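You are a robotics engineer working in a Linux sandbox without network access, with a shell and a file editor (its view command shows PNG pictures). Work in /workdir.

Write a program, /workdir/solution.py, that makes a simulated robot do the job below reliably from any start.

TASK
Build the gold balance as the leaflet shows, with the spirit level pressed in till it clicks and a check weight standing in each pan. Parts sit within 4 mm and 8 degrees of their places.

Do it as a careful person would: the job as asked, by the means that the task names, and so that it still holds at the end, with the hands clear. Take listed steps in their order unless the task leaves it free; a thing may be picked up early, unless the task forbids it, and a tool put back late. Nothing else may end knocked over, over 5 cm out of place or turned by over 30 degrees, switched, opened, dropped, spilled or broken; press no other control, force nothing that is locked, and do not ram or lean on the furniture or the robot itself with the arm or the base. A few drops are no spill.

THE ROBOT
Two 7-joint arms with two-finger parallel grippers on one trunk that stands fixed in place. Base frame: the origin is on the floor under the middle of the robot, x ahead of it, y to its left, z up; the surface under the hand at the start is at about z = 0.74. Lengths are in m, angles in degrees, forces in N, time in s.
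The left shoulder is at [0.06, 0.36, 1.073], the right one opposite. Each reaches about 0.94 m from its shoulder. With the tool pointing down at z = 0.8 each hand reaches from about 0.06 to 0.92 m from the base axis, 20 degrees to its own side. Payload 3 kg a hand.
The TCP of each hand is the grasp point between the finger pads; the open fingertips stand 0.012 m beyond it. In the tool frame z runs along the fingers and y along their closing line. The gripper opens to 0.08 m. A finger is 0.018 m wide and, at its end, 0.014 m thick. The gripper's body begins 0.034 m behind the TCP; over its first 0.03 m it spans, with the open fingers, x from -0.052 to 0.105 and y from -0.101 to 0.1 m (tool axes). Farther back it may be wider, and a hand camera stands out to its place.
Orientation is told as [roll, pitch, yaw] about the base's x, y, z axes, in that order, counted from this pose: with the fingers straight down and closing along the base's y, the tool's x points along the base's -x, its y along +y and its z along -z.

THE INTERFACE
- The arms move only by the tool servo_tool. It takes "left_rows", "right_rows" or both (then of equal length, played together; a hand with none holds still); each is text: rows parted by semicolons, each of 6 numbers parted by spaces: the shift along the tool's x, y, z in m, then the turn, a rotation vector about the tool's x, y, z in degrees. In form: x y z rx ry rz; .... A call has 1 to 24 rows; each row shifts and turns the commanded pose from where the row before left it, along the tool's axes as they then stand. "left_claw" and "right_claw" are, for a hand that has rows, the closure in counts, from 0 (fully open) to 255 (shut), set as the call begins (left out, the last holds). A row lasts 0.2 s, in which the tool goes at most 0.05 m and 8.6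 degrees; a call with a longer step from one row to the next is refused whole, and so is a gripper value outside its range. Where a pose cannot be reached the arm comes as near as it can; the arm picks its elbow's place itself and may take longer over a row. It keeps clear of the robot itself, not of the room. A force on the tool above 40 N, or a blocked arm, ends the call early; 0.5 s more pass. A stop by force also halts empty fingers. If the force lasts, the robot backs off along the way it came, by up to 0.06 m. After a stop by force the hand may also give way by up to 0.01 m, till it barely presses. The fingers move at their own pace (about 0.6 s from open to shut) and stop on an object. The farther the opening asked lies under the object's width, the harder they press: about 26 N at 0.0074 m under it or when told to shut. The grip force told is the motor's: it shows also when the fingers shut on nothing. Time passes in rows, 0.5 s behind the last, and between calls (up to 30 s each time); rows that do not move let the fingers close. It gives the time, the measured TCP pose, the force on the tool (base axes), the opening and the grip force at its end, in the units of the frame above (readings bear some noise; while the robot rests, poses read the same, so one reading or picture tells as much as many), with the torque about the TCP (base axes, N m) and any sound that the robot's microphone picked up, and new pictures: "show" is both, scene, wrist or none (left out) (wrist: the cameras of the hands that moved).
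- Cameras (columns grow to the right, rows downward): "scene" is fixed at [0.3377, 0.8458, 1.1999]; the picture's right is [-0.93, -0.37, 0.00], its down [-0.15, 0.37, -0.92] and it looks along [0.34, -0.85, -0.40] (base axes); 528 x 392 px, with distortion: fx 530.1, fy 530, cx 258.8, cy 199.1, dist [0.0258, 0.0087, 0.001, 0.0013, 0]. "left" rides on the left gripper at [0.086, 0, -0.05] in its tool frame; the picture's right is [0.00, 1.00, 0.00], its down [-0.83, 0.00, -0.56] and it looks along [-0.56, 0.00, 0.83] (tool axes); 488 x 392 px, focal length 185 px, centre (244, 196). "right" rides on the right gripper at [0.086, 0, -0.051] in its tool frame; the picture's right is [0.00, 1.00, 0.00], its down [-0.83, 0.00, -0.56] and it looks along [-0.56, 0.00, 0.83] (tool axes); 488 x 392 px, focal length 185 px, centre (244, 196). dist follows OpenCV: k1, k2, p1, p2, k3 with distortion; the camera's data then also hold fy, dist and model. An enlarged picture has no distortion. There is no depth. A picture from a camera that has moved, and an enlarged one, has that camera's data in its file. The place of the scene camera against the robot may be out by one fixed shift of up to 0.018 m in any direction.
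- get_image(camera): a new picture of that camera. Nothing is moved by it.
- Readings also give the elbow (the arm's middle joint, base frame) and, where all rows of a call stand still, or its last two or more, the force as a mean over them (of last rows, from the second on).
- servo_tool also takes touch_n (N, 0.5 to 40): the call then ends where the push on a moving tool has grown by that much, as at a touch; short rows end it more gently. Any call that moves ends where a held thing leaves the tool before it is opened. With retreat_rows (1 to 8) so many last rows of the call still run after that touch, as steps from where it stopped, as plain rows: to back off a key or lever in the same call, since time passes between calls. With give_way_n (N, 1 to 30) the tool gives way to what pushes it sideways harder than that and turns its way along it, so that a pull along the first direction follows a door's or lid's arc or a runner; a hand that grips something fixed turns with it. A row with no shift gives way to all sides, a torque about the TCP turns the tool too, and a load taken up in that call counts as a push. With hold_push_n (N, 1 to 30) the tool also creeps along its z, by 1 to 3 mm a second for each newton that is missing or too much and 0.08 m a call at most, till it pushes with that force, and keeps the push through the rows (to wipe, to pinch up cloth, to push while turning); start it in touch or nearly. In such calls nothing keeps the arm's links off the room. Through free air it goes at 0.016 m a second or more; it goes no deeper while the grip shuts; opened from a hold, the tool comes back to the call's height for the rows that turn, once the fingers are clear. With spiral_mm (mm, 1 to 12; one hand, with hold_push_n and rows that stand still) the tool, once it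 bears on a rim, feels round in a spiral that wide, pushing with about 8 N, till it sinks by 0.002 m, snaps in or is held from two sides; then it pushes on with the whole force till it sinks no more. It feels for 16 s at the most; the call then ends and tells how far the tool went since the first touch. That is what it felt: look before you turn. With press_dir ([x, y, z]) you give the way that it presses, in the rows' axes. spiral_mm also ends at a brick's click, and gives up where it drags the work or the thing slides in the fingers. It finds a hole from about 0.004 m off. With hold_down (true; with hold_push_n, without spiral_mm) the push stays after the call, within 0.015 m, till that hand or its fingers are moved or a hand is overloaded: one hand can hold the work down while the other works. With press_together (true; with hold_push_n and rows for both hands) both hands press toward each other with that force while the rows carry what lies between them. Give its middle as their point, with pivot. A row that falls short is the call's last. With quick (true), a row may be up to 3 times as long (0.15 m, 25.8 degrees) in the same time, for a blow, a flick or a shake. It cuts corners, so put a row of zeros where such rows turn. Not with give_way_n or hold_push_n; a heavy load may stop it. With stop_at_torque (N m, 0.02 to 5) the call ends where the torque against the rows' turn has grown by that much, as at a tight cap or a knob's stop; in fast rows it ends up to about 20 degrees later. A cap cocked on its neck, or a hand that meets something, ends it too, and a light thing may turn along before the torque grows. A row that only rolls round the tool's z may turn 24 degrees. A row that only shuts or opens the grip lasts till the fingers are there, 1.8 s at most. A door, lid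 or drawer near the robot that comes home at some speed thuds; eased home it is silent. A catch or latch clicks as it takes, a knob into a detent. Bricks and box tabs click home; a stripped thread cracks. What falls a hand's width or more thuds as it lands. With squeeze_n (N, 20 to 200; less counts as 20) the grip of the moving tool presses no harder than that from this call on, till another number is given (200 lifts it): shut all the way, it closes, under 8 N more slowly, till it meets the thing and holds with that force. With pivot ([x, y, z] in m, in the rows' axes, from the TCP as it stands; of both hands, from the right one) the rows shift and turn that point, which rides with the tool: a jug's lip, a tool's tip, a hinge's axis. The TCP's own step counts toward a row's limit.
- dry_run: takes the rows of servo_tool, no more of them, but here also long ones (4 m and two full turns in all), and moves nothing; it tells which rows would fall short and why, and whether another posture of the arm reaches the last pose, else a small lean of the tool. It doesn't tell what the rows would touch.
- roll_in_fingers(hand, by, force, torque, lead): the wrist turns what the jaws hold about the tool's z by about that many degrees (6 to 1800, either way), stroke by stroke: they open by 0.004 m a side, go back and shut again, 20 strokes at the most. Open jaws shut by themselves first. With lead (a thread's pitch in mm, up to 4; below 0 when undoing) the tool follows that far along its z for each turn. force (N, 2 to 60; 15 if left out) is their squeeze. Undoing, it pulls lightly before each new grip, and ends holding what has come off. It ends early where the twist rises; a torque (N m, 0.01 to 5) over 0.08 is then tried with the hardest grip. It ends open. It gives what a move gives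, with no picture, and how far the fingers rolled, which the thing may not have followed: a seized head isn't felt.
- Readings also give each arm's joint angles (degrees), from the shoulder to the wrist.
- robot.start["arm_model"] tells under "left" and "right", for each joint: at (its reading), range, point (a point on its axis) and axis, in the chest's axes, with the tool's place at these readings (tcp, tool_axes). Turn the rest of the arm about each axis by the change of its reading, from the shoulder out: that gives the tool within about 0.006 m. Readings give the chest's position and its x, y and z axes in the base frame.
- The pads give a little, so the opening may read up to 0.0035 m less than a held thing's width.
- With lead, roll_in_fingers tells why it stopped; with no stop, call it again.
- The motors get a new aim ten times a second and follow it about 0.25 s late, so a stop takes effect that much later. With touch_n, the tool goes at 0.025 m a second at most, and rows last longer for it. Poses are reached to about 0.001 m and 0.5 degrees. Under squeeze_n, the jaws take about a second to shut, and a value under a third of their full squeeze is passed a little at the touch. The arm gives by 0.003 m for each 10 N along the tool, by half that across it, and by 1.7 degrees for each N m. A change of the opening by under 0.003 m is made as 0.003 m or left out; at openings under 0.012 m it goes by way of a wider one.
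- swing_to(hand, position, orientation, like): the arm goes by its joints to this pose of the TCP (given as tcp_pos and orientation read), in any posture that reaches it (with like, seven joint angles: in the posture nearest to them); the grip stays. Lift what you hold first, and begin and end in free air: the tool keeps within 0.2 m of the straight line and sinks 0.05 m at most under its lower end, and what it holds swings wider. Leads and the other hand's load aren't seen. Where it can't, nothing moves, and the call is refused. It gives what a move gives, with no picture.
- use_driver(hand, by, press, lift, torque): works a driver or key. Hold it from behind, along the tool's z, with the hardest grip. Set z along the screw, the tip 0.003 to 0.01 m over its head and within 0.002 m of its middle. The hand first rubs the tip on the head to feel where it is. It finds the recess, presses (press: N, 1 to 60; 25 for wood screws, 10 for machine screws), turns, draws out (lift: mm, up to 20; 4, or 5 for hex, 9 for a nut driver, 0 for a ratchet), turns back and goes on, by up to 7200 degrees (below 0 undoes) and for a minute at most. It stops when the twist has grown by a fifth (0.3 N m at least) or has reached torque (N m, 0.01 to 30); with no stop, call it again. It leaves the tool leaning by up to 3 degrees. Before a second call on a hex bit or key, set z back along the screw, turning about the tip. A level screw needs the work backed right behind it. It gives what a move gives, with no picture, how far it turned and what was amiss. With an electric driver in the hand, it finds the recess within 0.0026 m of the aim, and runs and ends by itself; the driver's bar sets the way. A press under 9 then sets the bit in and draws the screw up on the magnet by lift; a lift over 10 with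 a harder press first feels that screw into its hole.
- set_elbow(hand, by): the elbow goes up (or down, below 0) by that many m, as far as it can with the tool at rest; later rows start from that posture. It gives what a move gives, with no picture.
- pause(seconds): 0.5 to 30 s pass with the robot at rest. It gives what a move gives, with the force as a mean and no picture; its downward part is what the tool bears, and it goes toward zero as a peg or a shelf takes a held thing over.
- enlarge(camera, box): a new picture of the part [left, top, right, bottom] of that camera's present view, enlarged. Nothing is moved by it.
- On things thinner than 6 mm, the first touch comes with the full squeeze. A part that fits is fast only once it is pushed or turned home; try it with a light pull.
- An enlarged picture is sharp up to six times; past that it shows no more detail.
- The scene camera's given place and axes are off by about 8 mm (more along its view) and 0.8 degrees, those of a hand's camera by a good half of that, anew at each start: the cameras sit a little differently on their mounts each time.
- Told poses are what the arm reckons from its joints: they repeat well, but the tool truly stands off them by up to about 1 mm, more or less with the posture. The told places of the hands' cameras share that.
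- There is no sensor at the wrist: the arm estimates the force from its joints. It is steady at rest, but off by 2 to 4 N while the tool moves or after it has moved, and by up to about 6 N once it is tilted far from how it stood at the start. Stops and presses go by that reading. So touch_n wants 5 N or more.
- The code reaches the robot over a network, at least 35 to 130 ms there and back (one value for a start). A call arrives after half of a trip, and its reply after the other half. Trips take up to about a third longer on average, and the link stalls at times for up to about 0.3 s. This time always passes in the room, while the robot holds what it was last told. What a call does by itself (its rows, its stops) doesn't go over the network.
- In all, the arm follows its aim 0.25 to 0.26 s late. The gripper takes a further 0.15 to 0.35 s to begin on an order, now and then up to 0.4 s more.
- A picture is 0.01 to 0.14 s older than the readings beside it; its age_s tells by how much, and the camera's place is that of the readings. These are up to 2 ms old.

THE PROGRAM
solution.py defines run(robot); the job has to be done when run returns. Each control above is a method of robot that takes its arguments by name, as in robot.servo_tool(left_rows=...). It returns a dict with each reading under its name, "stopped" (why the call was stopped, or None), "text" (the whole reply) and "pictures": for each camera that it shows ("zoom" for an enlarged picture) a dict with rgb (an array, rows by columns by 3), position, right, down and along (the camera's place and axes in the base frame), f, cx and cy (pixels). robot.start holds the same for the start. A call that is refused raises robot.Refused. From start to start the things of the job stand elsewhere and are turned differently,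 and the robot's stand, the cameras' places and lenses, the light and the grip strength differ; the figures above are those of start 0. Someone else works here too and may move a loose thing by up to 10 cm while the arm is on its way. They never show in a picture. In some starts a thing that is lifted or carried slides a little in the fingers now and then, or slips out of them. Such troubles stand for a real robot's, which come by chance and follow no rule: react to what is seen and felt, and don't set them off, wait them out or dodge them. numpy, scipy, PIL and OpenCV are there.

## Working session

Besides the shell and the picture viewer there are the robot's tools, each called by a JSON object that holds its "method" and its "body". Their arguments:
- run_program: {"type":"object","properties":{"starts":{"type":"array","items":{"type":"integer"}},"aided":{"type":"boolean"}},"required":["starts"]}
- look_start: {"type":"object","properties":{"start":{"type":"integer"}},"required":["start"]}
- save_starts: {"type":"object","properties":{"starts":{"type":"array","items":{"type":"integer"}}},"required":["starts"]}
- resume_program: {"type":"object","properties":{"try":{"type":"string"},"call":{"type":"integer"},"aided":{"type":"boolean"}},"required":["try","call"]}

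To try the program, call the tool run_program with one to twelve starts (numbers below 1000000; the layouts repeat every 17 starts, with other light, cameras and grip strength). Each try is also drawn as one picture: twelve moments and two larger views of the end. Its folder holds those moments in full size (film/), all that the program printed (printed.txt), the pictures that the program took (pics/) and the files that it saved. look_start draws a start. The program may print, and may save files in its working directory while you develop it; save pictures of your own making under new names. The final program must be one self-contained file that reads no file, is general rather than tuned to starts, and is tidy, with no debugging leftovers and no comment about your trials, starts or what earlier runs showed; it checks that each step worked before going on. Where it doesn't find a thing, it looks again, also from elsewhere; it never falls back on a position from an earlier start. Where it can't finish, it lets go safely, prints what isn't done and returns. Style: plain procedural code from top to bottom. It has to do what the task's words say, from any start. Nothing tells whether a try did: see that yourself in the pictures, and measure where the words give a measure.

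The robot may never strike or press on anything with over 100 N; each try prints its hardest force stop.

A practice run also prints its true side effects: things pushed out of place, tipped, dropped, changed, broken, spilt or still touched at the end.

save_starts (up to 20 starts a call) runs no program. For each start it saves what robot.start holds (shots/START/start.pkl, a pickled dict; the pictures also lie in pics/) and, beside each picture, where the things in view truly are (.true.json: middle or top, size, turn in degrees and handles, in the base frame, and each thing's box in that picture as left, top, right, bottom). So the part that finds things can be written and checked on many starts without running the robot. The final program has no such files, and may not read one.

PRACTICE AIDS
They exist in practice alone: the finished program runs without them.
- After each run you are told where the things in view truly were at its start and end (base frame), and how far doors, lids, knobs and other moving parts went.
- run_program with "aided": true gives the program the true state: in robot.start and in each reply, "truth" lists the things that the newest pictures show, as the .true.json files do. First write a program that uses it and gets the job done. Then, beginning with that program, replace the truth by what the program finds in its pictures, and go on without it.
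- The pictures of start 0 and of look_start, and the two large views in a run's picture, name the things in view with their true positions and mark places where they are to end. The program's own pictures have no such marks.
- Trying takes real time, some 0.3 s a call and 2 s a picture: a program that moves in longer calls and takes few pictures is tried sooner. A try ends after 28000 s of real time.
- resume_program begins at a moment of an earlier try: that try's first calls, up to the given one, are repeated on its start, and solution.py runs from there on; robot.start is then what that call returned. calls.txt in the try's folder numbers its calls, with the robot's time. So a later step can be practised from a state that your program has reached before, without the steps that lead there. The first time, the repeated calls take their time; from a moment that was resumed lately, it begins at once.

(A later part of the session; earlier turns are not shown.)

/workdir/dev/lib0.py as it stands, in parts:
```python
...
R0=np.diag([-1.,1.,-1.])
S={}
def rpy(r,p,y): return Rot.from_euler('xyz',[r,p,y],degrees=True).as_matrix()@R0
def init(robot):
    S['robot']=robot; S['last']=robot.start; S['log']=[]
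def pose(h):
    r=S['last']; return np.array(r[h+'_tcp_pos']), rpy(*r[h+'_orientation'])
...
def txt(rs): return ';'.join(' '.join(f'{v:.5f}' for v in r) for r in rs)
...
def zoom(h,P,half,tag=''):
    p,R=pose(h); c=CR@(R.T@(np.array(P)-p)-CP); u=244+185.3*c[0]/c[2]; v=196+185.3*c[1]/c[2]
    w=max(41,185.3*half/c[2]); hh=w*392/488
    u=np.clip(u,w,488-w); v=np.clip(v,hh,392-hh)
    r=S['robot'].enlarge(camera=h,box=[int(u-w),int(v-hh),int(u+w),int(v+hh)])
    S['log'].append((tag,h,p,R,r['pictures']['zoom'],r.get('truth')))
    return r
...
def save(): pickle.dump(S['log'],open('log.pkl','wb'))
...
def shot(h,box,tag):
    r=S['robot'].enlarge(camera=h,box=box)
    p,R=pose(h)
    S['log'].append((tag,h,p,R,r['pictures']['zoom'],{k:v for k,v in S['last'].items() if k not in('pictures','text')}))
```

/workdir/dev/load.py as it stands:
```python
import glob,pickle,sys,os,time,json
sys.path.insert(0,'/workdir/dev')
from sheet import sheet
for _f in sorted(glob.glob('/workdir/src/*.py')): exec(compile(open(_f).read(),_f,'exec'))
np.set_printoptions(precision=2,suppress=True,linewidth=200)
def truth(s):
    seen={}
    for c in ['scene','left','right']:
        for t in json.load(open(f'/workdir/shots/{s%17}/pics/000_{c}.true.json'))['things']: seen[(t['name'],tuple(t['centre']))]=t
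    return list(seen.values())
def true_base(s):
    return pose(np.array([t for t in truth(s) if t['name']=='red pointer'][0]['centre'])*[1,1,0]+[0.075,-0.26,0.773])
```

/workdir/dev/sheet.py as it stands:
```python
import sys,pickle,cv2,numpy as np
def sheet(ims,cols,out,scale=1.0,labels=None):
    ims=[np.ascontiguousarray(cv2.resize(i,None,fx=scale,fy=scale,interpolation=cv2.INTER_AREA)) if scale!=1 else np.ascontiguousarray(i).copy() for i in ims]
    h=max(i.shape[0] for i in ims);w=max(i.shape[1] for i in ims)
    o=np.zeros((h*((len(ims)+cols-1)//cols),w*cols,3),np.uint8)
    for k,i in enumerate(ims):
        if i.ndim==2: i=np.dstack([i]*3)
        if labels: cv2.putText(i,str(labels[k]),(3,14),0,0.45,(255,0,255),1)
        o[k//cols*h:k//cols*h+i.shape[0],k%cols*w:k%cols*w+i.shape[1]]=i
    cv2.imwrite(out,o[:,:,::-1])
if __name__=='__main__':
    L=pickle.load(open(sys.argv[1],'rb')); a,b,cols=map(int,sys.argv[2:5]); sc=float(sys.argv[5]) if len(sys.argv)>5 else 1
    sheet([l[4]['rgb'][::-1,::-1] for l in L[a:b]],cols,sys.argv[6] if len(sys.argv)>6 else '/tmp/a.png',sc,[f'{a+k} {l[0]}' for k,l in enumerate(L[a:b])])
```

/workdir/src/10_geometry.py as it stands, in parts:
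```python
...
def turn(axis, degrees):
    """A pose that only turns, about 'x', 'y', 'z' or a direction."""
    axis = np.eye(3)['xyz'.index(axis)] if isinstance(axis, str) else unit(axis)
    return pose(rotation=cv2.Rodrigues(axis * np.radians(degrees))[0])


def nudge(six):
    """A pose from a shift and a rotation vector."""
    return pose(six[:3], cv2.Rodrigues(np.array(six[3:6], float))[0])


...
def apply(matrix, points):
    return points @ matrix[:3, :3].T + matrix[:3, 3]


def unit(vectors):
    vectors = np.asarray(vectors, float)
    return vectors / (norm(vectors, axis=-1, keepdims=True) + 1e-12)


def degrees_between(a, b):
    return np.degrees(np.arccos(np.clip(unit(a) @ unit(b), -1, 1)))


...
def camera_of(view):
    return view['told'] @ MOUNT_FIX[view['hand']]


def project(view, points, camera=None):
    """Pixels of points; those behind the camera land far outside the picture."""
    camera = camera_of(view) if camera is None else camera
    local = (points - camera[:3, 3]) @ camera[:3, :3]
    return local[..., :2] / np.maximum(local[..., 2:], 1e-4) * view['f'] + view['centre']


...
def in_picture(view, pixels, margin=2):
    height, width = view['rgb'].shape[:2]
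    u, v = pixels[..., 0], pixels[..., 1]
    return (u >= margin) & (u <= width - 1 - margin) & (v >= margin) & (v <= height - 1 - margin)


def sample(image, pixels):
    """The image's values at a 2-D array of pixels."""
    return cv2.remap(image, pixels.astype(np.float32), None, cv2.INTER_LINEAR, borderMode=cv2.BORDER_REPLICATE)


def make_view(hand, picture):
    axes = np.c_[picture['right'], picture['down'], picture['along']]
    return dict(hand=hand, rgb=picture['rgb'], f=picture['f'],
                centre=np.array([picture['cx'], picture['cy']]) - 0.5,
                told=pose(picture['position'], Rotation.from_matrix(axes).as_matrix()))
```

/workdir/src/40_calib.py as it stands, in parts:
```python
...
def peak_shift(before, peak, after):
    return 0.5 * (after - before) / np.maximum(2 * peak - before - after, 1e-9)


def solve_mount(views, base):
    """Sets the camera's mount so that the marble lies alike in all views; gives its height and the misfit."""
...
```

View /tmp/a.png

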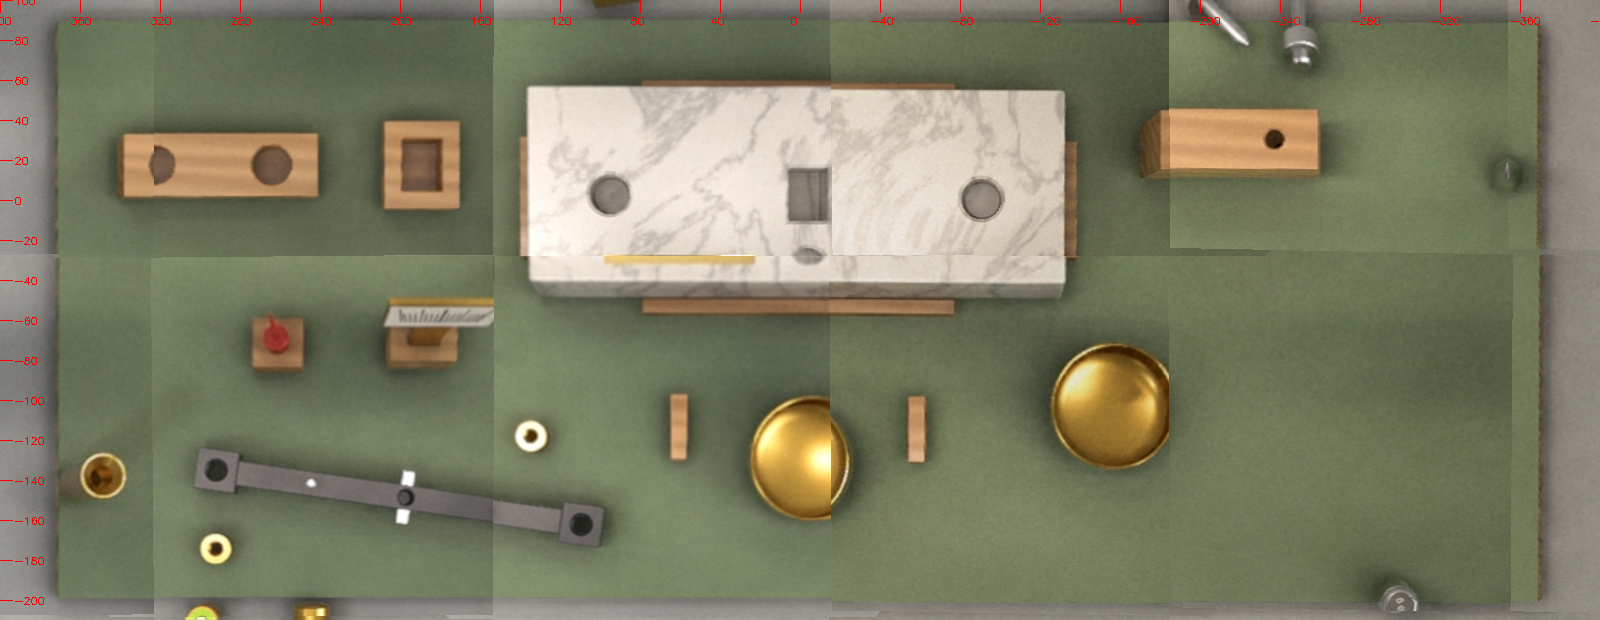

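```bash
cd /workdir; cat > src/20_shapes.py <<'E'
# ---------------------------------------------------------------- shapes, as convex solids and edges

def box(x0, x1, y0, y1, z0, z1):
    return dict(low=np.array([x0, y0, z0]) * MM, high=np.array([x1, y1, z1]) * MM, frame=np.eye(4))


def tipped(solid, frame):
    return dict(solid, frame=frame)


def lathe(*profile, at=(0, 0)):
    """A round solid from its (radius, height) corners, foot first."""
    return dict(profile=np.array(profile) * MM, at=np.array([*at, 0]) * MM)


def ring(radius, height, at=(0, 0), sunk=0):
    """A circle that shows on a top face, or that far down in a mouth."""
    angles = np.linspace(0, 2 * np.pi, 25)
    x, y = at[0] + radius * np.cos(angles), at[1] + radius * np.sin(angles)
    return dict(line=np.c_[x, y, 0 * x + height - sunk] * MM, sunk=sunk * MM)


def oblong(x0, x1, y0, y1, height, sunk=0):
    line = [[x, y, height - sunk] for x, y in [(x0, y0), (x1, y0), (x1, y1), (x0, y1), (x0, y0)]]
    return dict(line=np.array(line) * MM, sunk=sunk * MM)


def spread(start, end, spacing):
    count = max(1, int(round(norm(end - start) / spacing)))
    return start + np.outer((np.arange(count) + 0.5) / count, end - start)


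def box_parts(solid, spacing):
    """A box's planes, corners, and edge points with their tangents and the normals of both faces."""
    low, high, frame = solid['low'], solid['high'], solid['frame']
    axes = frame[:3, :3].T
    planes = np.r_[np.c_[axes, high + axes @ frame[:3, 3]], np.c_[-axes, -low - axes @ frame[:3, 3]]]
    edges = []
    for along, side_a, side_b in itertools.product(range(3), (-1, 1), (-1, 1)):
        a, b = (along + 1) % 3, (along + 2) % 3
        start = low.copy()
        start[a], start[b] = (high if side_a > 0 else low)[a], (high if side_b > 0 else low)[b]
        for point in spread(start, start + np.eye(3)[along] * (high - low), spacing):
            edges.append([apply(frame, point), axes[along], side_a * axes[a], side_b * axes[b]])
    return np.tile(planes, (3, 1)), apply(frame, np.array(list(itertools.product(*zip(low, high))))), edges


def lathe_parts(solid, spacing):
    """A round solid's cones (planes and corners), the points of its rims, and points along its wall."""
    profile, at = solid['profile'], solid['at']
    angles = np.arange(16) * np.pi / 8
    outward = np.c_[np.cos(angles), np.sin(angles), 0 * angles]
    cones, rims, walls = [], [], []
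    for (r0, z0), (r1, z1) in zip(profile, profile[1:]):
        if z1 > z0:
            slope = (r1 - r0) / (z1 - z0)
            sides = np.c_[outward - slope * UP, outward @ at + 0.98 * r0 - slope * z0] / np.hypot(1, slope)
            corners = np.r_[outward * r0 + z0 * UP, outward * r1 + z1 * UP] + at
            cones.append((np.r_[sides, [[0, 0, 1, z1], [0, 0, -1, -z0]]], corners))
            walls += [[*at[:2], z, r, slope] for r, z in spread(np.array([r0, z0]), np.array([r1, z1]), spacing)]
    steps = unit(np.diff(np.r_[[[0, profile[0, 1]]], profile, [[0, profile[-1, 1]]]], axis=0))
    for (r, z), before, after in zip(profile, steps, steps[1:]):
        if before[0] * after[1] - before[1] * after[0] > 0.05:
            out_r, out_z = unit([before[1] + after[1], -before[0] - after[0]])
            for angle in np.linspace(0, 2 * np.pi, max(8, int(2 * np.pi * r / spacing)), endpoint=False):
                radial = np.array([np.cos(angle), np.sin(angle), 0])
                rims.append([at + r * radial + z * UP, np.cross(UP, radial), out_r * radial + out_z * UP])
    return cones, rims, walls


def gap_to(planes, points):
    """About how far points are outside the nearest solid; below zero inside."""
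    return (np.tensordot(points, planes[..., :3], (-1, -1)) - planes[..., 3]).max(-1).min(-1)


def ray_spans(planes, origins, directions):
    """For each ray and solid, where the ray enters and leaves; it misses where it would leave first."""
    room = planes[..., 3] - np.tensordot(origins, planes[..., :3], (-1, -1))
    rate = np.tensordot(directions, planes[..., :3], (-1, -1)) + 1e-12
    cuts = room / rate
    return np.where(rate < 0, cuts, -np.inf).max(-1), np.where(rate > 0, cuts, np.inf).min(-1)


def make_shape(solids, marks=(), spacing=1.5):
    spacing *= MM
    pieces, edges, creases, walls = [], [], [], []
    for solid in solids:
        if 'profile' in solid:
            cones, rims, wall = lathe_parts(solid, spacing)
            pieces, edges, walls = pieces + cones, edges + rims, walls + wall
        else:
            planes, corners, crease = box_parts(solid, spacing)
            pieces, creases = pieces + [(planes, corners)], creases + crease
    planes = np.array([piece[0] for piece in pieces])
    for point, tangent, a, b in creases:
        if gap_to(planes, point + 0.1 * MM * np.array([a - b, b - a])).min() > 0:
            edges.append([point, tangent, unit(a + b)])
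    edges = [[point, tangent, point + 0.2 * MM * out] for point, tangent, out in edges]
    plain = len(edges)
    for mark in marks:
        for start, end in zip(mark['line'], mark['line'][1:]):
            lift = (mark['sunk'] + 0.2 * MM) * UP
            edges += [[point, unit(end - start), point + lift] for point in spread(start, end, spacing)]
    corners = [piece[1] for piece in pieces]
    low, high = np.vstack(corners).min(0), np.vstack(corners).max(0)
    return dict(planes=planes, corners=corners, edges=np.array(edges), plain=plain,
                walls=np.array(walls).reshape(-1, 5), middle=(low + high) / 2, size=high - low,
                round=all('profile' in solid for solid in solids))


def outline(shape, eye):
    """The shape's edges as seen from a point: points, tangents, and whether each bounds it or is a mark."""
    edges = [shape['edges']]
    axis, radius, slope = shape['walls'][:, :3], shape['walls'][:, 3], shape['walls'][:, 4]
    to_eye = eye - axis
    cosine = (radius + slope * to_eye[:, 2]) / (np.hypot(to_eye[:, 0], to_eye[:, 1]) + 1e-9)
    for side in (-1, 1):
        angle = np.arctan2(to_eye[:, 1], to_eye[:, 0]) + side * np.arccos(np.clip(cosine, -1, 1))
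        radial = np.c_[np.cos(angle), np.sin(angle), 0 * angle]
        points = axis + radius[:, None] * radial
        wall = np.stack([points, unit(slope[:, None] * radial + UP), points + 0.2 * MM * radial], 1)
        edges.append(wall[abs(cosine) < 0.97])
    points, tangents, probes = np.concatenate(edges).transpose(1, 0, 2)
    sight = unit(eye - probes)
    enters, leaves = ray_spans(shape['planes'], probes, sight)
    hits = enters < leaves
    marked = (np.arange(len(points)) >= shape['plain']) & (np.arange(len(points)) < len(shape['edges']))
    shown = ~(hits & (leaves > 0)).any(1) & (abs((tangents * sight).sum(1)) < 0.96)
    shown &= ~marked | (sight[:, 2] > np.where(probes[:, 2] - points[:, 2] > 0.3 * MM, 0.7, 0.25))
    return points[shown], tangents[shown], (marked | ~hits.any(1))[shown]


def hidden_by(things, points, eye):
    """Which points lie behind any of the things, a list of (kind, pose)."""
    hidden = np.zeros(len(points), bool)
    centre = points.mean(0)
    reach = norm(points - centre, axis=1).max()
    for kind, where in things:
        shape = SHAPES[kind]
        middle = apply(where, shape['middle'])
        share = np.clip((middle - eye) @ (centre - eye) / norm(centre - eye) ** 2, 0, 1)
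        if norm(eye + share * (centre - eye) - middle) < norm(shape['size']) / 2 + reach:
            local = apply(inv(where), points)
            enters, leaves = ray_spans(shape['planes'], local, unit(apply(inv(where), eye) - local))
            hidden |= ((enters < leaves - 0.1 * MM) & (leaves > 1.5 * MM)).any(1)
    return hidden


E
cat > src/30_fit.py <<'E'
# ---------------------------------------------------------------- fitting a shape to pictures

def edge_offsets(view, pixels, normals, reach):
    """How far along its normal the likeliest edge lies from each pixel, and how clear it is (0 to 1)."""
    if 'smooth' not in view:
        view['smooth'] = cv2.GaussianBlur(np.sqrt(view['rgb'].astype(np.float32) + 8), (0, 0), 0.9)
        view['grain'] = float(np.median(norm(view['smooth'][:, 2:] - view['smooth'][:, :-2], axis=2)))
    steps = np.arange(-int(reach) - 3, int(reach) + 4)
    across = pixels[:, None] + steps[:, None] * normals[:, None]
    tangents = normals[:, None, ::-1] * [1, -1]
    colours = sum(sample(view['smooth'], across + k * tangents) for k in (-2, 0, 2)) / 3
    slope = norm(colours[:, 2:] - colours[:, :-2], axis=2)
    before, here, after = slope[:, :-2], slope[:, 1:-1], slope[:, 2:]
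    offsets = steps[2:-2] + np.clip(peak_shift(before, here, after), -0.5, 0.5)
    strength = np.maximum(here - 1.2 * view['grain'], 0) * ((here >= before) & (here > after))
    clarity = strength / (strength + 0.35)
    rows, best = np.arange(len(pixels)), (clarity * np.exp(-(offsets / reach) ** 2)).argmax(1)
    return offsets[rows, best], clarity[rows, best]


def edge_readings(shape, where, view, reach, cover):
    """For the shape's edges in one view: points, the way across each edge, its offset, clarity and weight."""
    camera = camera_of(view)
    eye = camera[:3, 3]
    points, tangents, bounding = outline(shape, apply(inv(where), eye))
    points, tangents = apply(where, points), tangents @ where[:3, :3].T
    pixels = project(view, points)
    keep = in_picture(view, pixels, 5)
    if keep.any():
        keep[keep] = ~hidden_by(list(cover) + view.get('own hand', []), points[keep], eye)
    if not keep.any():
        return np.zeros((0, 9))
    points, tangents, pixels = points[keep], tangents[keep], pixels[keep]
    across = unit(np.cross(tangents, points - eye))
    normals = unit(project(view, points + 0.1 * MM * tangents) - pixels)[:, ::-1] * [1, -1]
    scale = ((project(view, points + 0.1 * MM * across) - pixels) * normals).sum(1) / (0.1 * MM)
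    offsets, clarity = edge_offsets(view, pixels, normals, max(1.5, reach * np.median(abs(scale))))
    return np.c_[points, across, offsets / scale, clarity, np.where(bounding[keep], 1.0, 0.25)]


def fit(kind, guess, views, cover=(), slack=(5, 5, 5, 10, 10, 10), frame=np.eye(4), reaches=(2, 1.2, 0.7, 0.5)):
    """The pose near the guess at which the shape's edges lie best on those of the views, and how well (0 to 1).

    slack tells how far it may be from the guess, in mm along and degrees about the frame's axes."""
    shape, axes = SHAPES[kind], frame[:3, :3]
    slack = np.r_[np.array(slack[:3]) * MM, np.radians(slack[3:])]
    about = pose(apply(guess, shape['middle']), axes)
    change, where, quality = np.zeros(6), guess, 0.0
    for reach in np.repeat(reaches, 2) * MM:
        readings = np.vstack([edge_readings(shape, where, view, reach, cover) for view in views])
        if len(readings) < 12:
            return guess, 0.0
        across, (offsets, clarity, weights) = readings[:, 3:6], readings[:, 6:].T
        rates = np.c_[across @ axes, np.cross(readings[:, :3] - apply(where, shape['middle']), across) @ axes]
        stiffness = np.diag(slack ** -2.0)
        if shape['round']:
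            spin = np.r_[np.zeros(3), where[:3, 2] @ axes]
            stiffness = stiffness + 1e4 * np.outer(spin, spin)
        step = np.zeros(6)
        for _ in range(4):
            trust = weights * clarity / (1 + ((offsets - rates @ step) / (0.4 * reach)) ** 2) / (0.6 * MM) ** 2
            step = np.linalg.solve(rates.T * trust @ rates + stiffness, rates.T * trust @ offsets - stiffness @ change)
        change += step
        where = about @ nudge(change) @ inv(about) @ guess
        quality = np.average(clarity * np.exp(-((offsets - rates @ step) / reach) ** 2), weights=weights)
    return where, quality


E
cat > dev/e5.py <<'E'
AIM={}
def M4(h):
    p,R=pose(h); T=np.eye(4); T[:3,:3]=R; T[:3,3]=p; return T
def go(goals,settle=2,step=0.04,**kw):
    rs={h:rows(AIM[h][0],AIM[h][1],np.array(p,float),R,step) for h,(p,R) in goals.items()}
    n=max(len(r) for r in rs.values())+settle
    for i in range(0,n,24):
        S['last']=S['robot'].servo_tool(**{h+'_rows':txt((r+[np.zeros(6)]*n)[:n][i:i+24]) for h,r in rs.items()},**kw)
    for h,(p,R) in goals.items():
        p=np.array(p,float); m=pose(h); e=Rot.from_matrix(m[1]@R.T).as_rotvec()
        a=1 if np.linalg.norm(m[0]-p)>0.003 else GAIN[0]
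        if a==1: print('short',h,m[0]-p)
        AIM[h]=(p+a*(m[0]-p),Rot.from_rotvec(a*e).as_matrix()@R)
        ERR.append(np.r_[(m[0]-p)*1000,np.degrees(e)])
ERR=[];GAIN=[0.2]
def survey_and_calib(robot):
    init(robot)
    S['last']=robot.pause(seconds=0.5)
    for h in ['left','right']: AIM[h]=pose(h)
    T=robot.start['truth']
    B=np.array([t for t in T if t['name']=='red pointer'][0]['centre'])+[0.075,-0.26,0]; B[2]=0.773
    for k,(x,pit) in enumerate([(0.506,0),(0.656,0),(0.80,-10)]):
        for j in ([0,1,2,3] if k%2==0 else [3,2,1,0]):
            go({'left':([x,0.49-0.14*j,1.0],rpy(0,pit,0)),'right':([x,-0.07-0.14*j,1.0],rpy(0,pit,0))},settle=3)
            for h in ['left','right']: shot(h,[122,20,366,216],'survey')
    for h,s in [('left',1),('right',-1)]:
        go({'left':([0.5,0.42,1.0],rpy(0,0,0)),'right':([0.5,-0.42,1.0],rpy(0,0,0))})
        P=B+[-0.01,s*0.05,0]
        for (r,p,y,d) in [(0,0,0,0.2),(0,0,-80,0.115),(0,0,0,0.115),(0,0,80,0.115),(0,-28,0,0.135),(25*s,0,0,0.135),(0,-20,-s*70,0.13),(-20*s,0,-s*20,0.13)]:
            R=rpy(r,p,y); go({h:(P-d*R[:,2],R)},settle=4)
            shot(h,[163,115,325,245] if d<0.15 else [163,90,325,220],'calib')
        go({h:([0.55,s*0.3,1.0],rpy(0,0,0))})
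    return T,B
def closeups(T,B,extra=()):
    for t in sorted(list(T)+list(extra),key=lambda t:-t['centre'][1]):
        if t['name'] in('balance base','balance job board','leaflet'): continue
        P=np.array(t['centre']); h='left' if P[1]>0 else 'right'; s=1 if h=='left' else -1
        o='right' if s>0 else 'left'
        if abs(AIM[o][0][1])<0.41 : go({o:([0.5,-s*0.42,1.0],rpy(0,0,0))})
        sh=np.array([0.06,0.36*s]); v=P[:2]-sh; az=np.degrees(np.arctan2(v[1],v[0])); far=np.linalg.norm(v)
        for y in [-65,0,65]:
            lean=max(0,(far-0.76)/0.004)+(15 if y==0 else 0)
            R=Rot.from_euler('zyz',[y,-lean,az],degrees=True).as_matrix()@R0
            go({h:(P-max(0.11,(0.89-P[2])/-R[2,2])*R[:,2],R)},settle=3)
            zoom(h,P,max(t['size'])*0.62+0.01,t['name']); S['log'][-1]=S['log'][-1][:5]+(t,)
E
cat > dev/e6.py <<'E'
def run(robot):
    T,B=survey_and_calib(robot)
    ex=[dict(name=n,centre=B+np.array(c)/1000,size=[s]) for n,c,s in [('h_post',(15,290,-12),0.1),('h_pillar',(15,190,-12),0.05),('h_carrier',(25,-215,0),0.09),('h_batten',(-115,60,-18),0.05),('b_mid',(-12,0,0),0.06),('b_left',(0,90,0),0.06),('b_right',(0,-90,0),0.06)]]
    closeups(T,B,ex)
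    E=np.array(ERR); print('err',E.mean(0).round(2),E.std(0).round(2))
    GAIN[0]=0; del ERR[:]
    p=np.array([0.6,-0.2,0.9])
    for d in [(0,0,0),(0.3,0,0),(0.6,0,0),(0.9,0,0),(0.6,0,0),(0.3,0,0),(0,0,0),(0,0.3,0),(0,0.6,0),(0,0,0),(0,0,-3),(0,0,-6),(0,0,-9),(0,0,-19),(0,0,-29),(0,0,0)]:
        go({'right':(p+np.array(d)/1000,rpy(0,0,0))},settle=1); print(d,ERR[-1].round(1))
    save()
E
cat dev/lib0.py dev/e5.py dev/e6.py > solution.py
```

```text
(no output)
```

{"method": "run_program", "body": {"starts": [0], "aided": true}}

```text
start 0: the program ran to its end; ended at 363 s after 223 calls; force stops 0; side effects: none; picture: runs/007_start0/film.png
truly, at the start (base frame, m): balance pillar middle [0.836, 0.11, 0.783], turned 9.0 degrees; gold balance beam middle [0.578, 0.21, 0.76], turned -98.0 degrees; index plate middle [0.652, 0.202, 0.787], turned -90.0 degrees; red pointer middle [0.653, 0.272, 0.777], turned -90.0 degrees; guide post middle [0.491, 0.255, 0.749], turned -89.0 degrees; trim collar middle [0.608, 0.144, 0.754], turned -74.0 degrees; pan carrier middle [0.815, -0.237, 0.754], turned 155.0 degrees; brass pan middle [0.622, -0.141, 0.761], turned -90.0 degrees; check weight middle [0.531, -0.286, 0.764], turned 17.0 degrees; guide post middle [0.585, 0.373, 0.783], turned -132.0 degrees; trim collar middle [0.553, 0.302, 0.754], turned 2.0 degrees; pan carrier middle [0.822, -0.195, 0.752], turned 71.0 degrees; brass pan middle [0.596, 0.01, 0.761], turned 40.0 degrees; check weight middle [0.741, -0.342, 0.764], turned 21.0 degrees; spirit level middle [0.517, 0.309, 0.747], turned -174.0 degrees; balance base middle [0.728, 0.012, 0.761], turned -90.0 degrees
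truly, at the end (base frame, m): balance pillar middle [0.836, 0.11, 0.783], turned 9.0 degrees; gold balance beam middle [0.578, 0.21, 0.76], turned -98.0 degrees; index plate middle [0.652, 0.202, 0.787], turned -90.0 degrees; red pointer middle [0.653, 0.272, 0.777], turned -90.0 degrees; guide post middle [0.491, 0.255, 0.749], turned -89.0 degrees; trim collar middle [0.608, 0.144, 0.754], turned -74.0 degrees; pan carrier middle [0.815, -0.237, 0.754], turned 155.0 degrees; brass pan middle [0.622, -0.141, 0.761], turned -90.0 degrees; check weight middle [0.531, -0.286, 0.764], turned 17.0 degrees; guide post middle [0.585, 0.373, 0.783], turned -132.0 degrees; trim collar middle [0.553, 0.302, 0.754], turned 2.0 degrees; pan carrier middle [0.822, -0.195, 0.752], turned 71.0 degrees; brass pan middle [0.596, 0.01, 0.761], turned 40.0 degrees; check weight middle [0.741, -0.342, 0.764], turned 21.0 degrees; spirit level middle [0.517, 0.309, 0.747], turned -174.0 degrees; balance job board middle [0.673, 0.012, 0.763], turned -90.0 degrees
err [ 0.05 -0.15  0.15 -0.   -0.   -0.01] [0.43 0.41 0.57 0.14 0.14 0.13]
(0, 0, 0) [ 0.1  0.   0.7 -0.1 -0.2 -0. ]
(0.3, 0, 0) [-0.1 -0.2  0.7 -0.1 -0.2  0.1]
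(0.6, 0, 0) [-0.4 -0.2  0.7 -0.1 -0.2  0.1]
(0.9, 0, 0) [-0.7 -0.2  0.7 -0.1 -0.2  0.1]
(0.6, 0, 0) [-0.4 -0.2  0.7 -0.1 -0.2  0.1]
(0.3, 0, 0) [-0.1 -0.2  0.7 -0.1 -0.2  0.1]
(0, 0, 0) [ 0.2 -0.2  0.7 -0.1 -0.2  0.1]
(0, 0.3, 0) [ 0.2 -0.5  0.7 -0.1 -0.2  0.1]
(0, 0.6, 0) [-0.2  0.1  0.7 -0.1 -0.2  0.1]
(0, 0, 0) [ 0.1 -0.2  0.6 -0.1 -0.2  0.1]
(0, 0, -3) [ 0.3  0.1  0.  -0.1 -0.2  0.1]
(0, 0, -6) [ 0.1  0.   0.  -0.1 -0.2  0.1]
(0, 0, -9) [ 0.1  0.   0.6 -0.1 -0.2  0.1]
(0, 0, -19) [ 0.2  0.4  0.6 -0.1 -0.2  0.1]
(0, 0, -29) [-0.8  0.   0.3 -0.1 -0.2  0.1]
(0, 0, 0) [-0.6  0.1  0.3 -0.1 -0.2  0.1]
```

```bash
cd /workdir; cat > src/25_kit.py <<'E'
# ---------------------------------------------------------------- the kit, in mm

BOARD_TOP = -24   # the base's and the board's frames lie in the middle of the marble's top, x to the back
TABLE_TOP = -33

SHAPES = dict(
    base=make_shape([box(-50, 50, -130, 130, BOARD_TOP, 0)],
                    [ring(9.5, 0, (0, 90), 1.5), ring(9.5, 0, (0, -90), 1.5), ring(8.3, 0, (-30, 0), 1.5),
                     oblong(-13, 13, -11, 11, 0, 1.5)], spacing=3),
    board=make_shape([box(-200, 90, -370, 370, TABLE_TOP, BOARD_TOP),
                      box(-57, -51, -78, 78, BOARD_TOP, -18), box(51, 57, -78, 78, BOARD_TOP, -18),
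                      box(-30, 30, 131, 137, BOARD_TOP, -18), box(-30, 30, -137, -131, BOARD_TOP, -18),
                      box(-131, -99, 56, 64, BOARD_TOP, -16), box(-131, -99, -64, -56, BOARD_TOP, -16),
                      box(0, 30, 243, 337, BOARD_TOP, -12), box(-6, 36, 172, 208, BOARD_TOP, -12),
                      box(11, 39, -255, -175, BOARD_TOP, 13),
                      box(-86, -64, 174, 206, BOARD_TOP, -6), box(-87, -63, 248, 272, BOARD_TOP, -12)], spacing=4),
    level=make_shape([lathe((7, 0), (8, 1), (8, 13.6), (7, 14.6))], [ring(3, 14.6)], 1),
    collar=make_shape([lathe((7, 0), (7.5, 0.5), (7.5, 9.5), (7, 10))], [ring(2.8, 10, sunk=1)], 1),
    post=make_shape([lathe((8, 0), (9, 1), (9, 66.4), (8.4, 67))], [ring(4, 67, sunk=4)]),
    carrier=make_shape([lathe((1.3, 0), (3.5, 6), (3.5, 34), (8.5, 34), (9, 34.5), (9, 43.2), (8.2, 44), (4.5, 44),
                              (4.5, 49), (3.5, 50))], spacing=1),
    weight=make_shape([lathe((8.4, 0), (9, 0.6), (9, 22), (5.5, 24.5), (5.5, 26), (8, 28), (8, 29.5), (6.5, 31))], spacing=1),
    pan=make_shape([lathe((10, 0), (10, 7), (24, 10), (29, 16), (29, 23))], [ring(27.8, 23)], 2),
    pointer=make_shape([lathe((1.5, 0), (2.3, 1), (2.3, 9), (6, 9), (6, 18), (5, 19), (2, 19), (0.6, 50))], spacing=1),
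    plate=make_shape([box(-1.5, 1.5, -7, 7, 0, 46), box(-1.5, 1.5, -23, 23, 46, 72)]),
    pillar=make_shape([box(-12.5, 12.5, -10.5, 10.5, 0, 66),
                       box(-12.5, -7, -10.5, 10.5, 66, 76), box(7, 12.5, -10.5, 10.5, 66, 76),
                       box(-12.5, -7, -10.5, -4, 76, 84), box(-12.5, -7, 4, 10.5, 76, 84),
                       box(7, 12.5, -10.5, -4, 76, 84), box(7, 12.5, 4, 10.5, 76, 84),
                       box(12.5, 23.5, -10.5, 10.5, 55, 77)], [oblong(16, 20, -7.5, 7.5, 77, 1.5)]),
    beam=make_shape([box(-6, 6, -82, 82, 0, 14), box(-10, 10, 82, 102, 0, 14), box(-10, 10, -102, -82, 0, 14),
                     box(-12.5, -6, -2, 2, 8, 12), box(6, 12.5, -2, 2, 8, 12),
                     lathe((2.5, 14), (2.5, 21), (1.5, 22), at=(0, 47)), lathe((2.5, 14), (2.5, 21), (1.5, 22), at=(0, -47))],
                    [ring(5.5, 14, (0, 92)), ring(5.5, 14, (0, -92)), ring(3.8, 14)], 2),
)


E
cat >> dev/load.py <<'E'
NAMES={'balance pillar':'pillar','gold balance beam':'beam','index plate':'plate','red pointer':'pointer','guide post':'post','trim collar':'collar','pan carrier':'carrier','brass pan':'pan','check weight':'weight','spirit level':'level'}
def draw(view,things,scale=1,col=(255,0,255)):
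    im=cv2.resize(view['rgb'],None,fx=scale,fy=scale,interpolation=cv2.INTER_CUBIC)
    for kind,T in things:
        p,t,b=outline(SHAPES[kind],apply(inv(T),camera_of(view)[:3,3]))
        for (u,v),k in zip((project(view,apply(T,p))+0.5)*scale-0.5,b):
            if abs(u)<5000 and abs(v)<5000: cv2.circle(im,(int(u*16),int(v*16)),14,col if k else (0,255,255),-1,cv2.LINE_AA,4)
    return im
def at_middle(kind,c,R=np.eye(4)):
    return pose(c)@R@pose(-SHAPES[kind]['middle'])
def calib_from(L,s):
    for h in HANDS:
        V=[make_view(h,l[4]) for l in L if l[0]=='calib' and l[1]==h]
        z,m,g,M,res=solve_mount([V[2]]+V[:2]+V[3:],true_base(s))
        idx=np.sort(M[:,0]); print(s,h,round(z*1000,2),round(m*1000,3),g[:3]*1000,np.degrees(g[3:6]),np.array([norm(np.median(res[idx==i],0)) for i in np.unique(idx)]))
E
cat > /tmp/t3.py <<'E'
exec(open('/workdir/dev/load.py').read())
L=pickle.load(open(f'runs/007_start0/log.pkl','rb'))
calib_from(L,0)
pickle.dump(MOUNT_FIX,open('/workdir/dev/fix0.pkl','wb'))
C=L[40:]
for i in range(0,len(C),3): print(i,C[i][0],C[i][5].get('yaw'),C[i][5].get('tilt'),end='; ')
E
python3 /tmp/t3.py
cat > /tmp/t4.py <<'E'
exec(open('/workdir/dev/load.py').read())
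L=pickle.load(open(f'runs/007_start0/log.pkl','rb'));C=L[40:]
MOUNT_FIX.update(pickle.load(open('/workdir/dev/fix0.pkl','rb')))
ims=[];out={}
for i in range(0,len(C),3):
    t=C[i][5]
    if t['name'] not in NAMES: continue
    k=NAMES[t['name']];V=[make_view(l[1],l[4]) for l in C[i:i+3]]
    cands=[turn('z',t['yaw']+a)@turn('x',t['tilt']*b) for a in (0,90,180,270) for b in (1,-1)]
    if t['tilt']>30: cands=[turn('z',a)@turn('y',t['tilt']) for a in range(0,360,10)]
    t0=time.time()
    res=max([fit(k,at_middle(k,t['centre'],R),V,reaches=(1.5,)) for R in cands],key=lambda r:r[1])
    T,q=fit(k,res[0],V)
    print(i,k,(apply(T,SHAPES[k]['middle'])-t['centre'])*1000,T[:3,3]*1000,round(degrees_between(T[:3,2],UP),1),round(q,2),round(time.time()-t0,1))
    out[i]=(k,T)
    if k in sys.argv[1:] and k not in [o[0] for j,o in out.items() if j<i]: ims+=[draw(v,[(k,T)],1.3)[::-1,::-1] for v in V]
pickle.dump(out,open('/tmp/fits0.pkl','wb'))
sheet(ims,3,'/tmp/a.png')
E
python3 /tmp/t4.py pillar carrier pan
```

```text
0 left 772.94 0.111 [-3.8  -1.03 -1.86] [ 0.17  0.47 -0.06] [0.12 0.13 0.24 0.22 0.19 0.11 0.22]
0 right 772.53 0.11 [-2.81  0.82  3.08] [ 0.19 -0.66  0.29] [0.1  0.26 0.08 0.19 0.25 0.09 0.48]
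0 guide post -132.0 0; 3 spirit level -174.0 0; 6 trim collar 2.0 0; 9 h_post None None; 12 red pointer -90.0 0; 15 guide post -89.0 90; 18 gold balance beam -98.0 0; 21 index plate -90.0 2; 24 h_pillar None None; 27 trim collar -74.0 0; 30 balance pillar 9.0 0; 33 b_left None None; 36 h_batten None None; 39 b_mid None None; 42 brass pan 40.0 0; 45 b_right None None; 48 brass pan -90.0 0; 51 pan carrier 71.0 99; 54 h_carrier None None; 57 pan carrier 155.0 69; 60 check weight 17.0 0; 63 check weight 21.0 0; 0 post [-0.21  0.21 -0.41] [584.78 373.22 749.09] 0.0 0.68 0.2
3 level [-0.26  0.51  0.27] [516.71 309.54 739.97] 0.3 0.65 0.2
6 collar [-0.13  0.27 -0.33] [552.89 302.25 748.67] 0.3 0.68 0.2
12 pointer [-0.22  0.42 -1.32] [652.76 272.4  750.68] 0.1 0.76 0.2
15 post [ 0.02  0.28 -0.48] [524.52 255.65 748.63] 90.2 0.72 0.6
18 beam [-0.08  0.41 -0.05] [577.9  210.41 748.95] 0.1 0.49 0.3
21 plate [-0.34  0.49 -1.01] [652.82 202.52 750.01] 1.8 0.64 0.1
27 collar [ 0.07  0.35 -0.72] [608.1  144.27 748.28] 0.9 0.67 0.2
30 pillar [ 1.19  0.91 -0.67] [838.25 105.72 740.3 ] 0.4 0.41 0.3
42 pan [ 0.06  0.32 -0.67] [596.15  10.34 748.83] 0.4 0.69 0.2
48 pan [ 0.15  0.14 -1.52] [ 622.37 -140.66  747.99] 1.5 0.66 0.2
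51 carrier [-0.47 -0.42 -1.02] [ 803.84 -212.66  754.83] 98.8 0.59 0.7
57 carrier [ 0.16 -0.06 -0.66] [ 838.43 -235.33  744.37] 69.0 0.51 0.8
60 weight [ 0.35  0.14 -0.65] [ 531.67 -285.49  747.86] 1.8 0.55 0.2
63 weight [ 0.08  0.32 -0.92] [ 740.8  -341.55  747.58] 1.1 0.48 0.2
```

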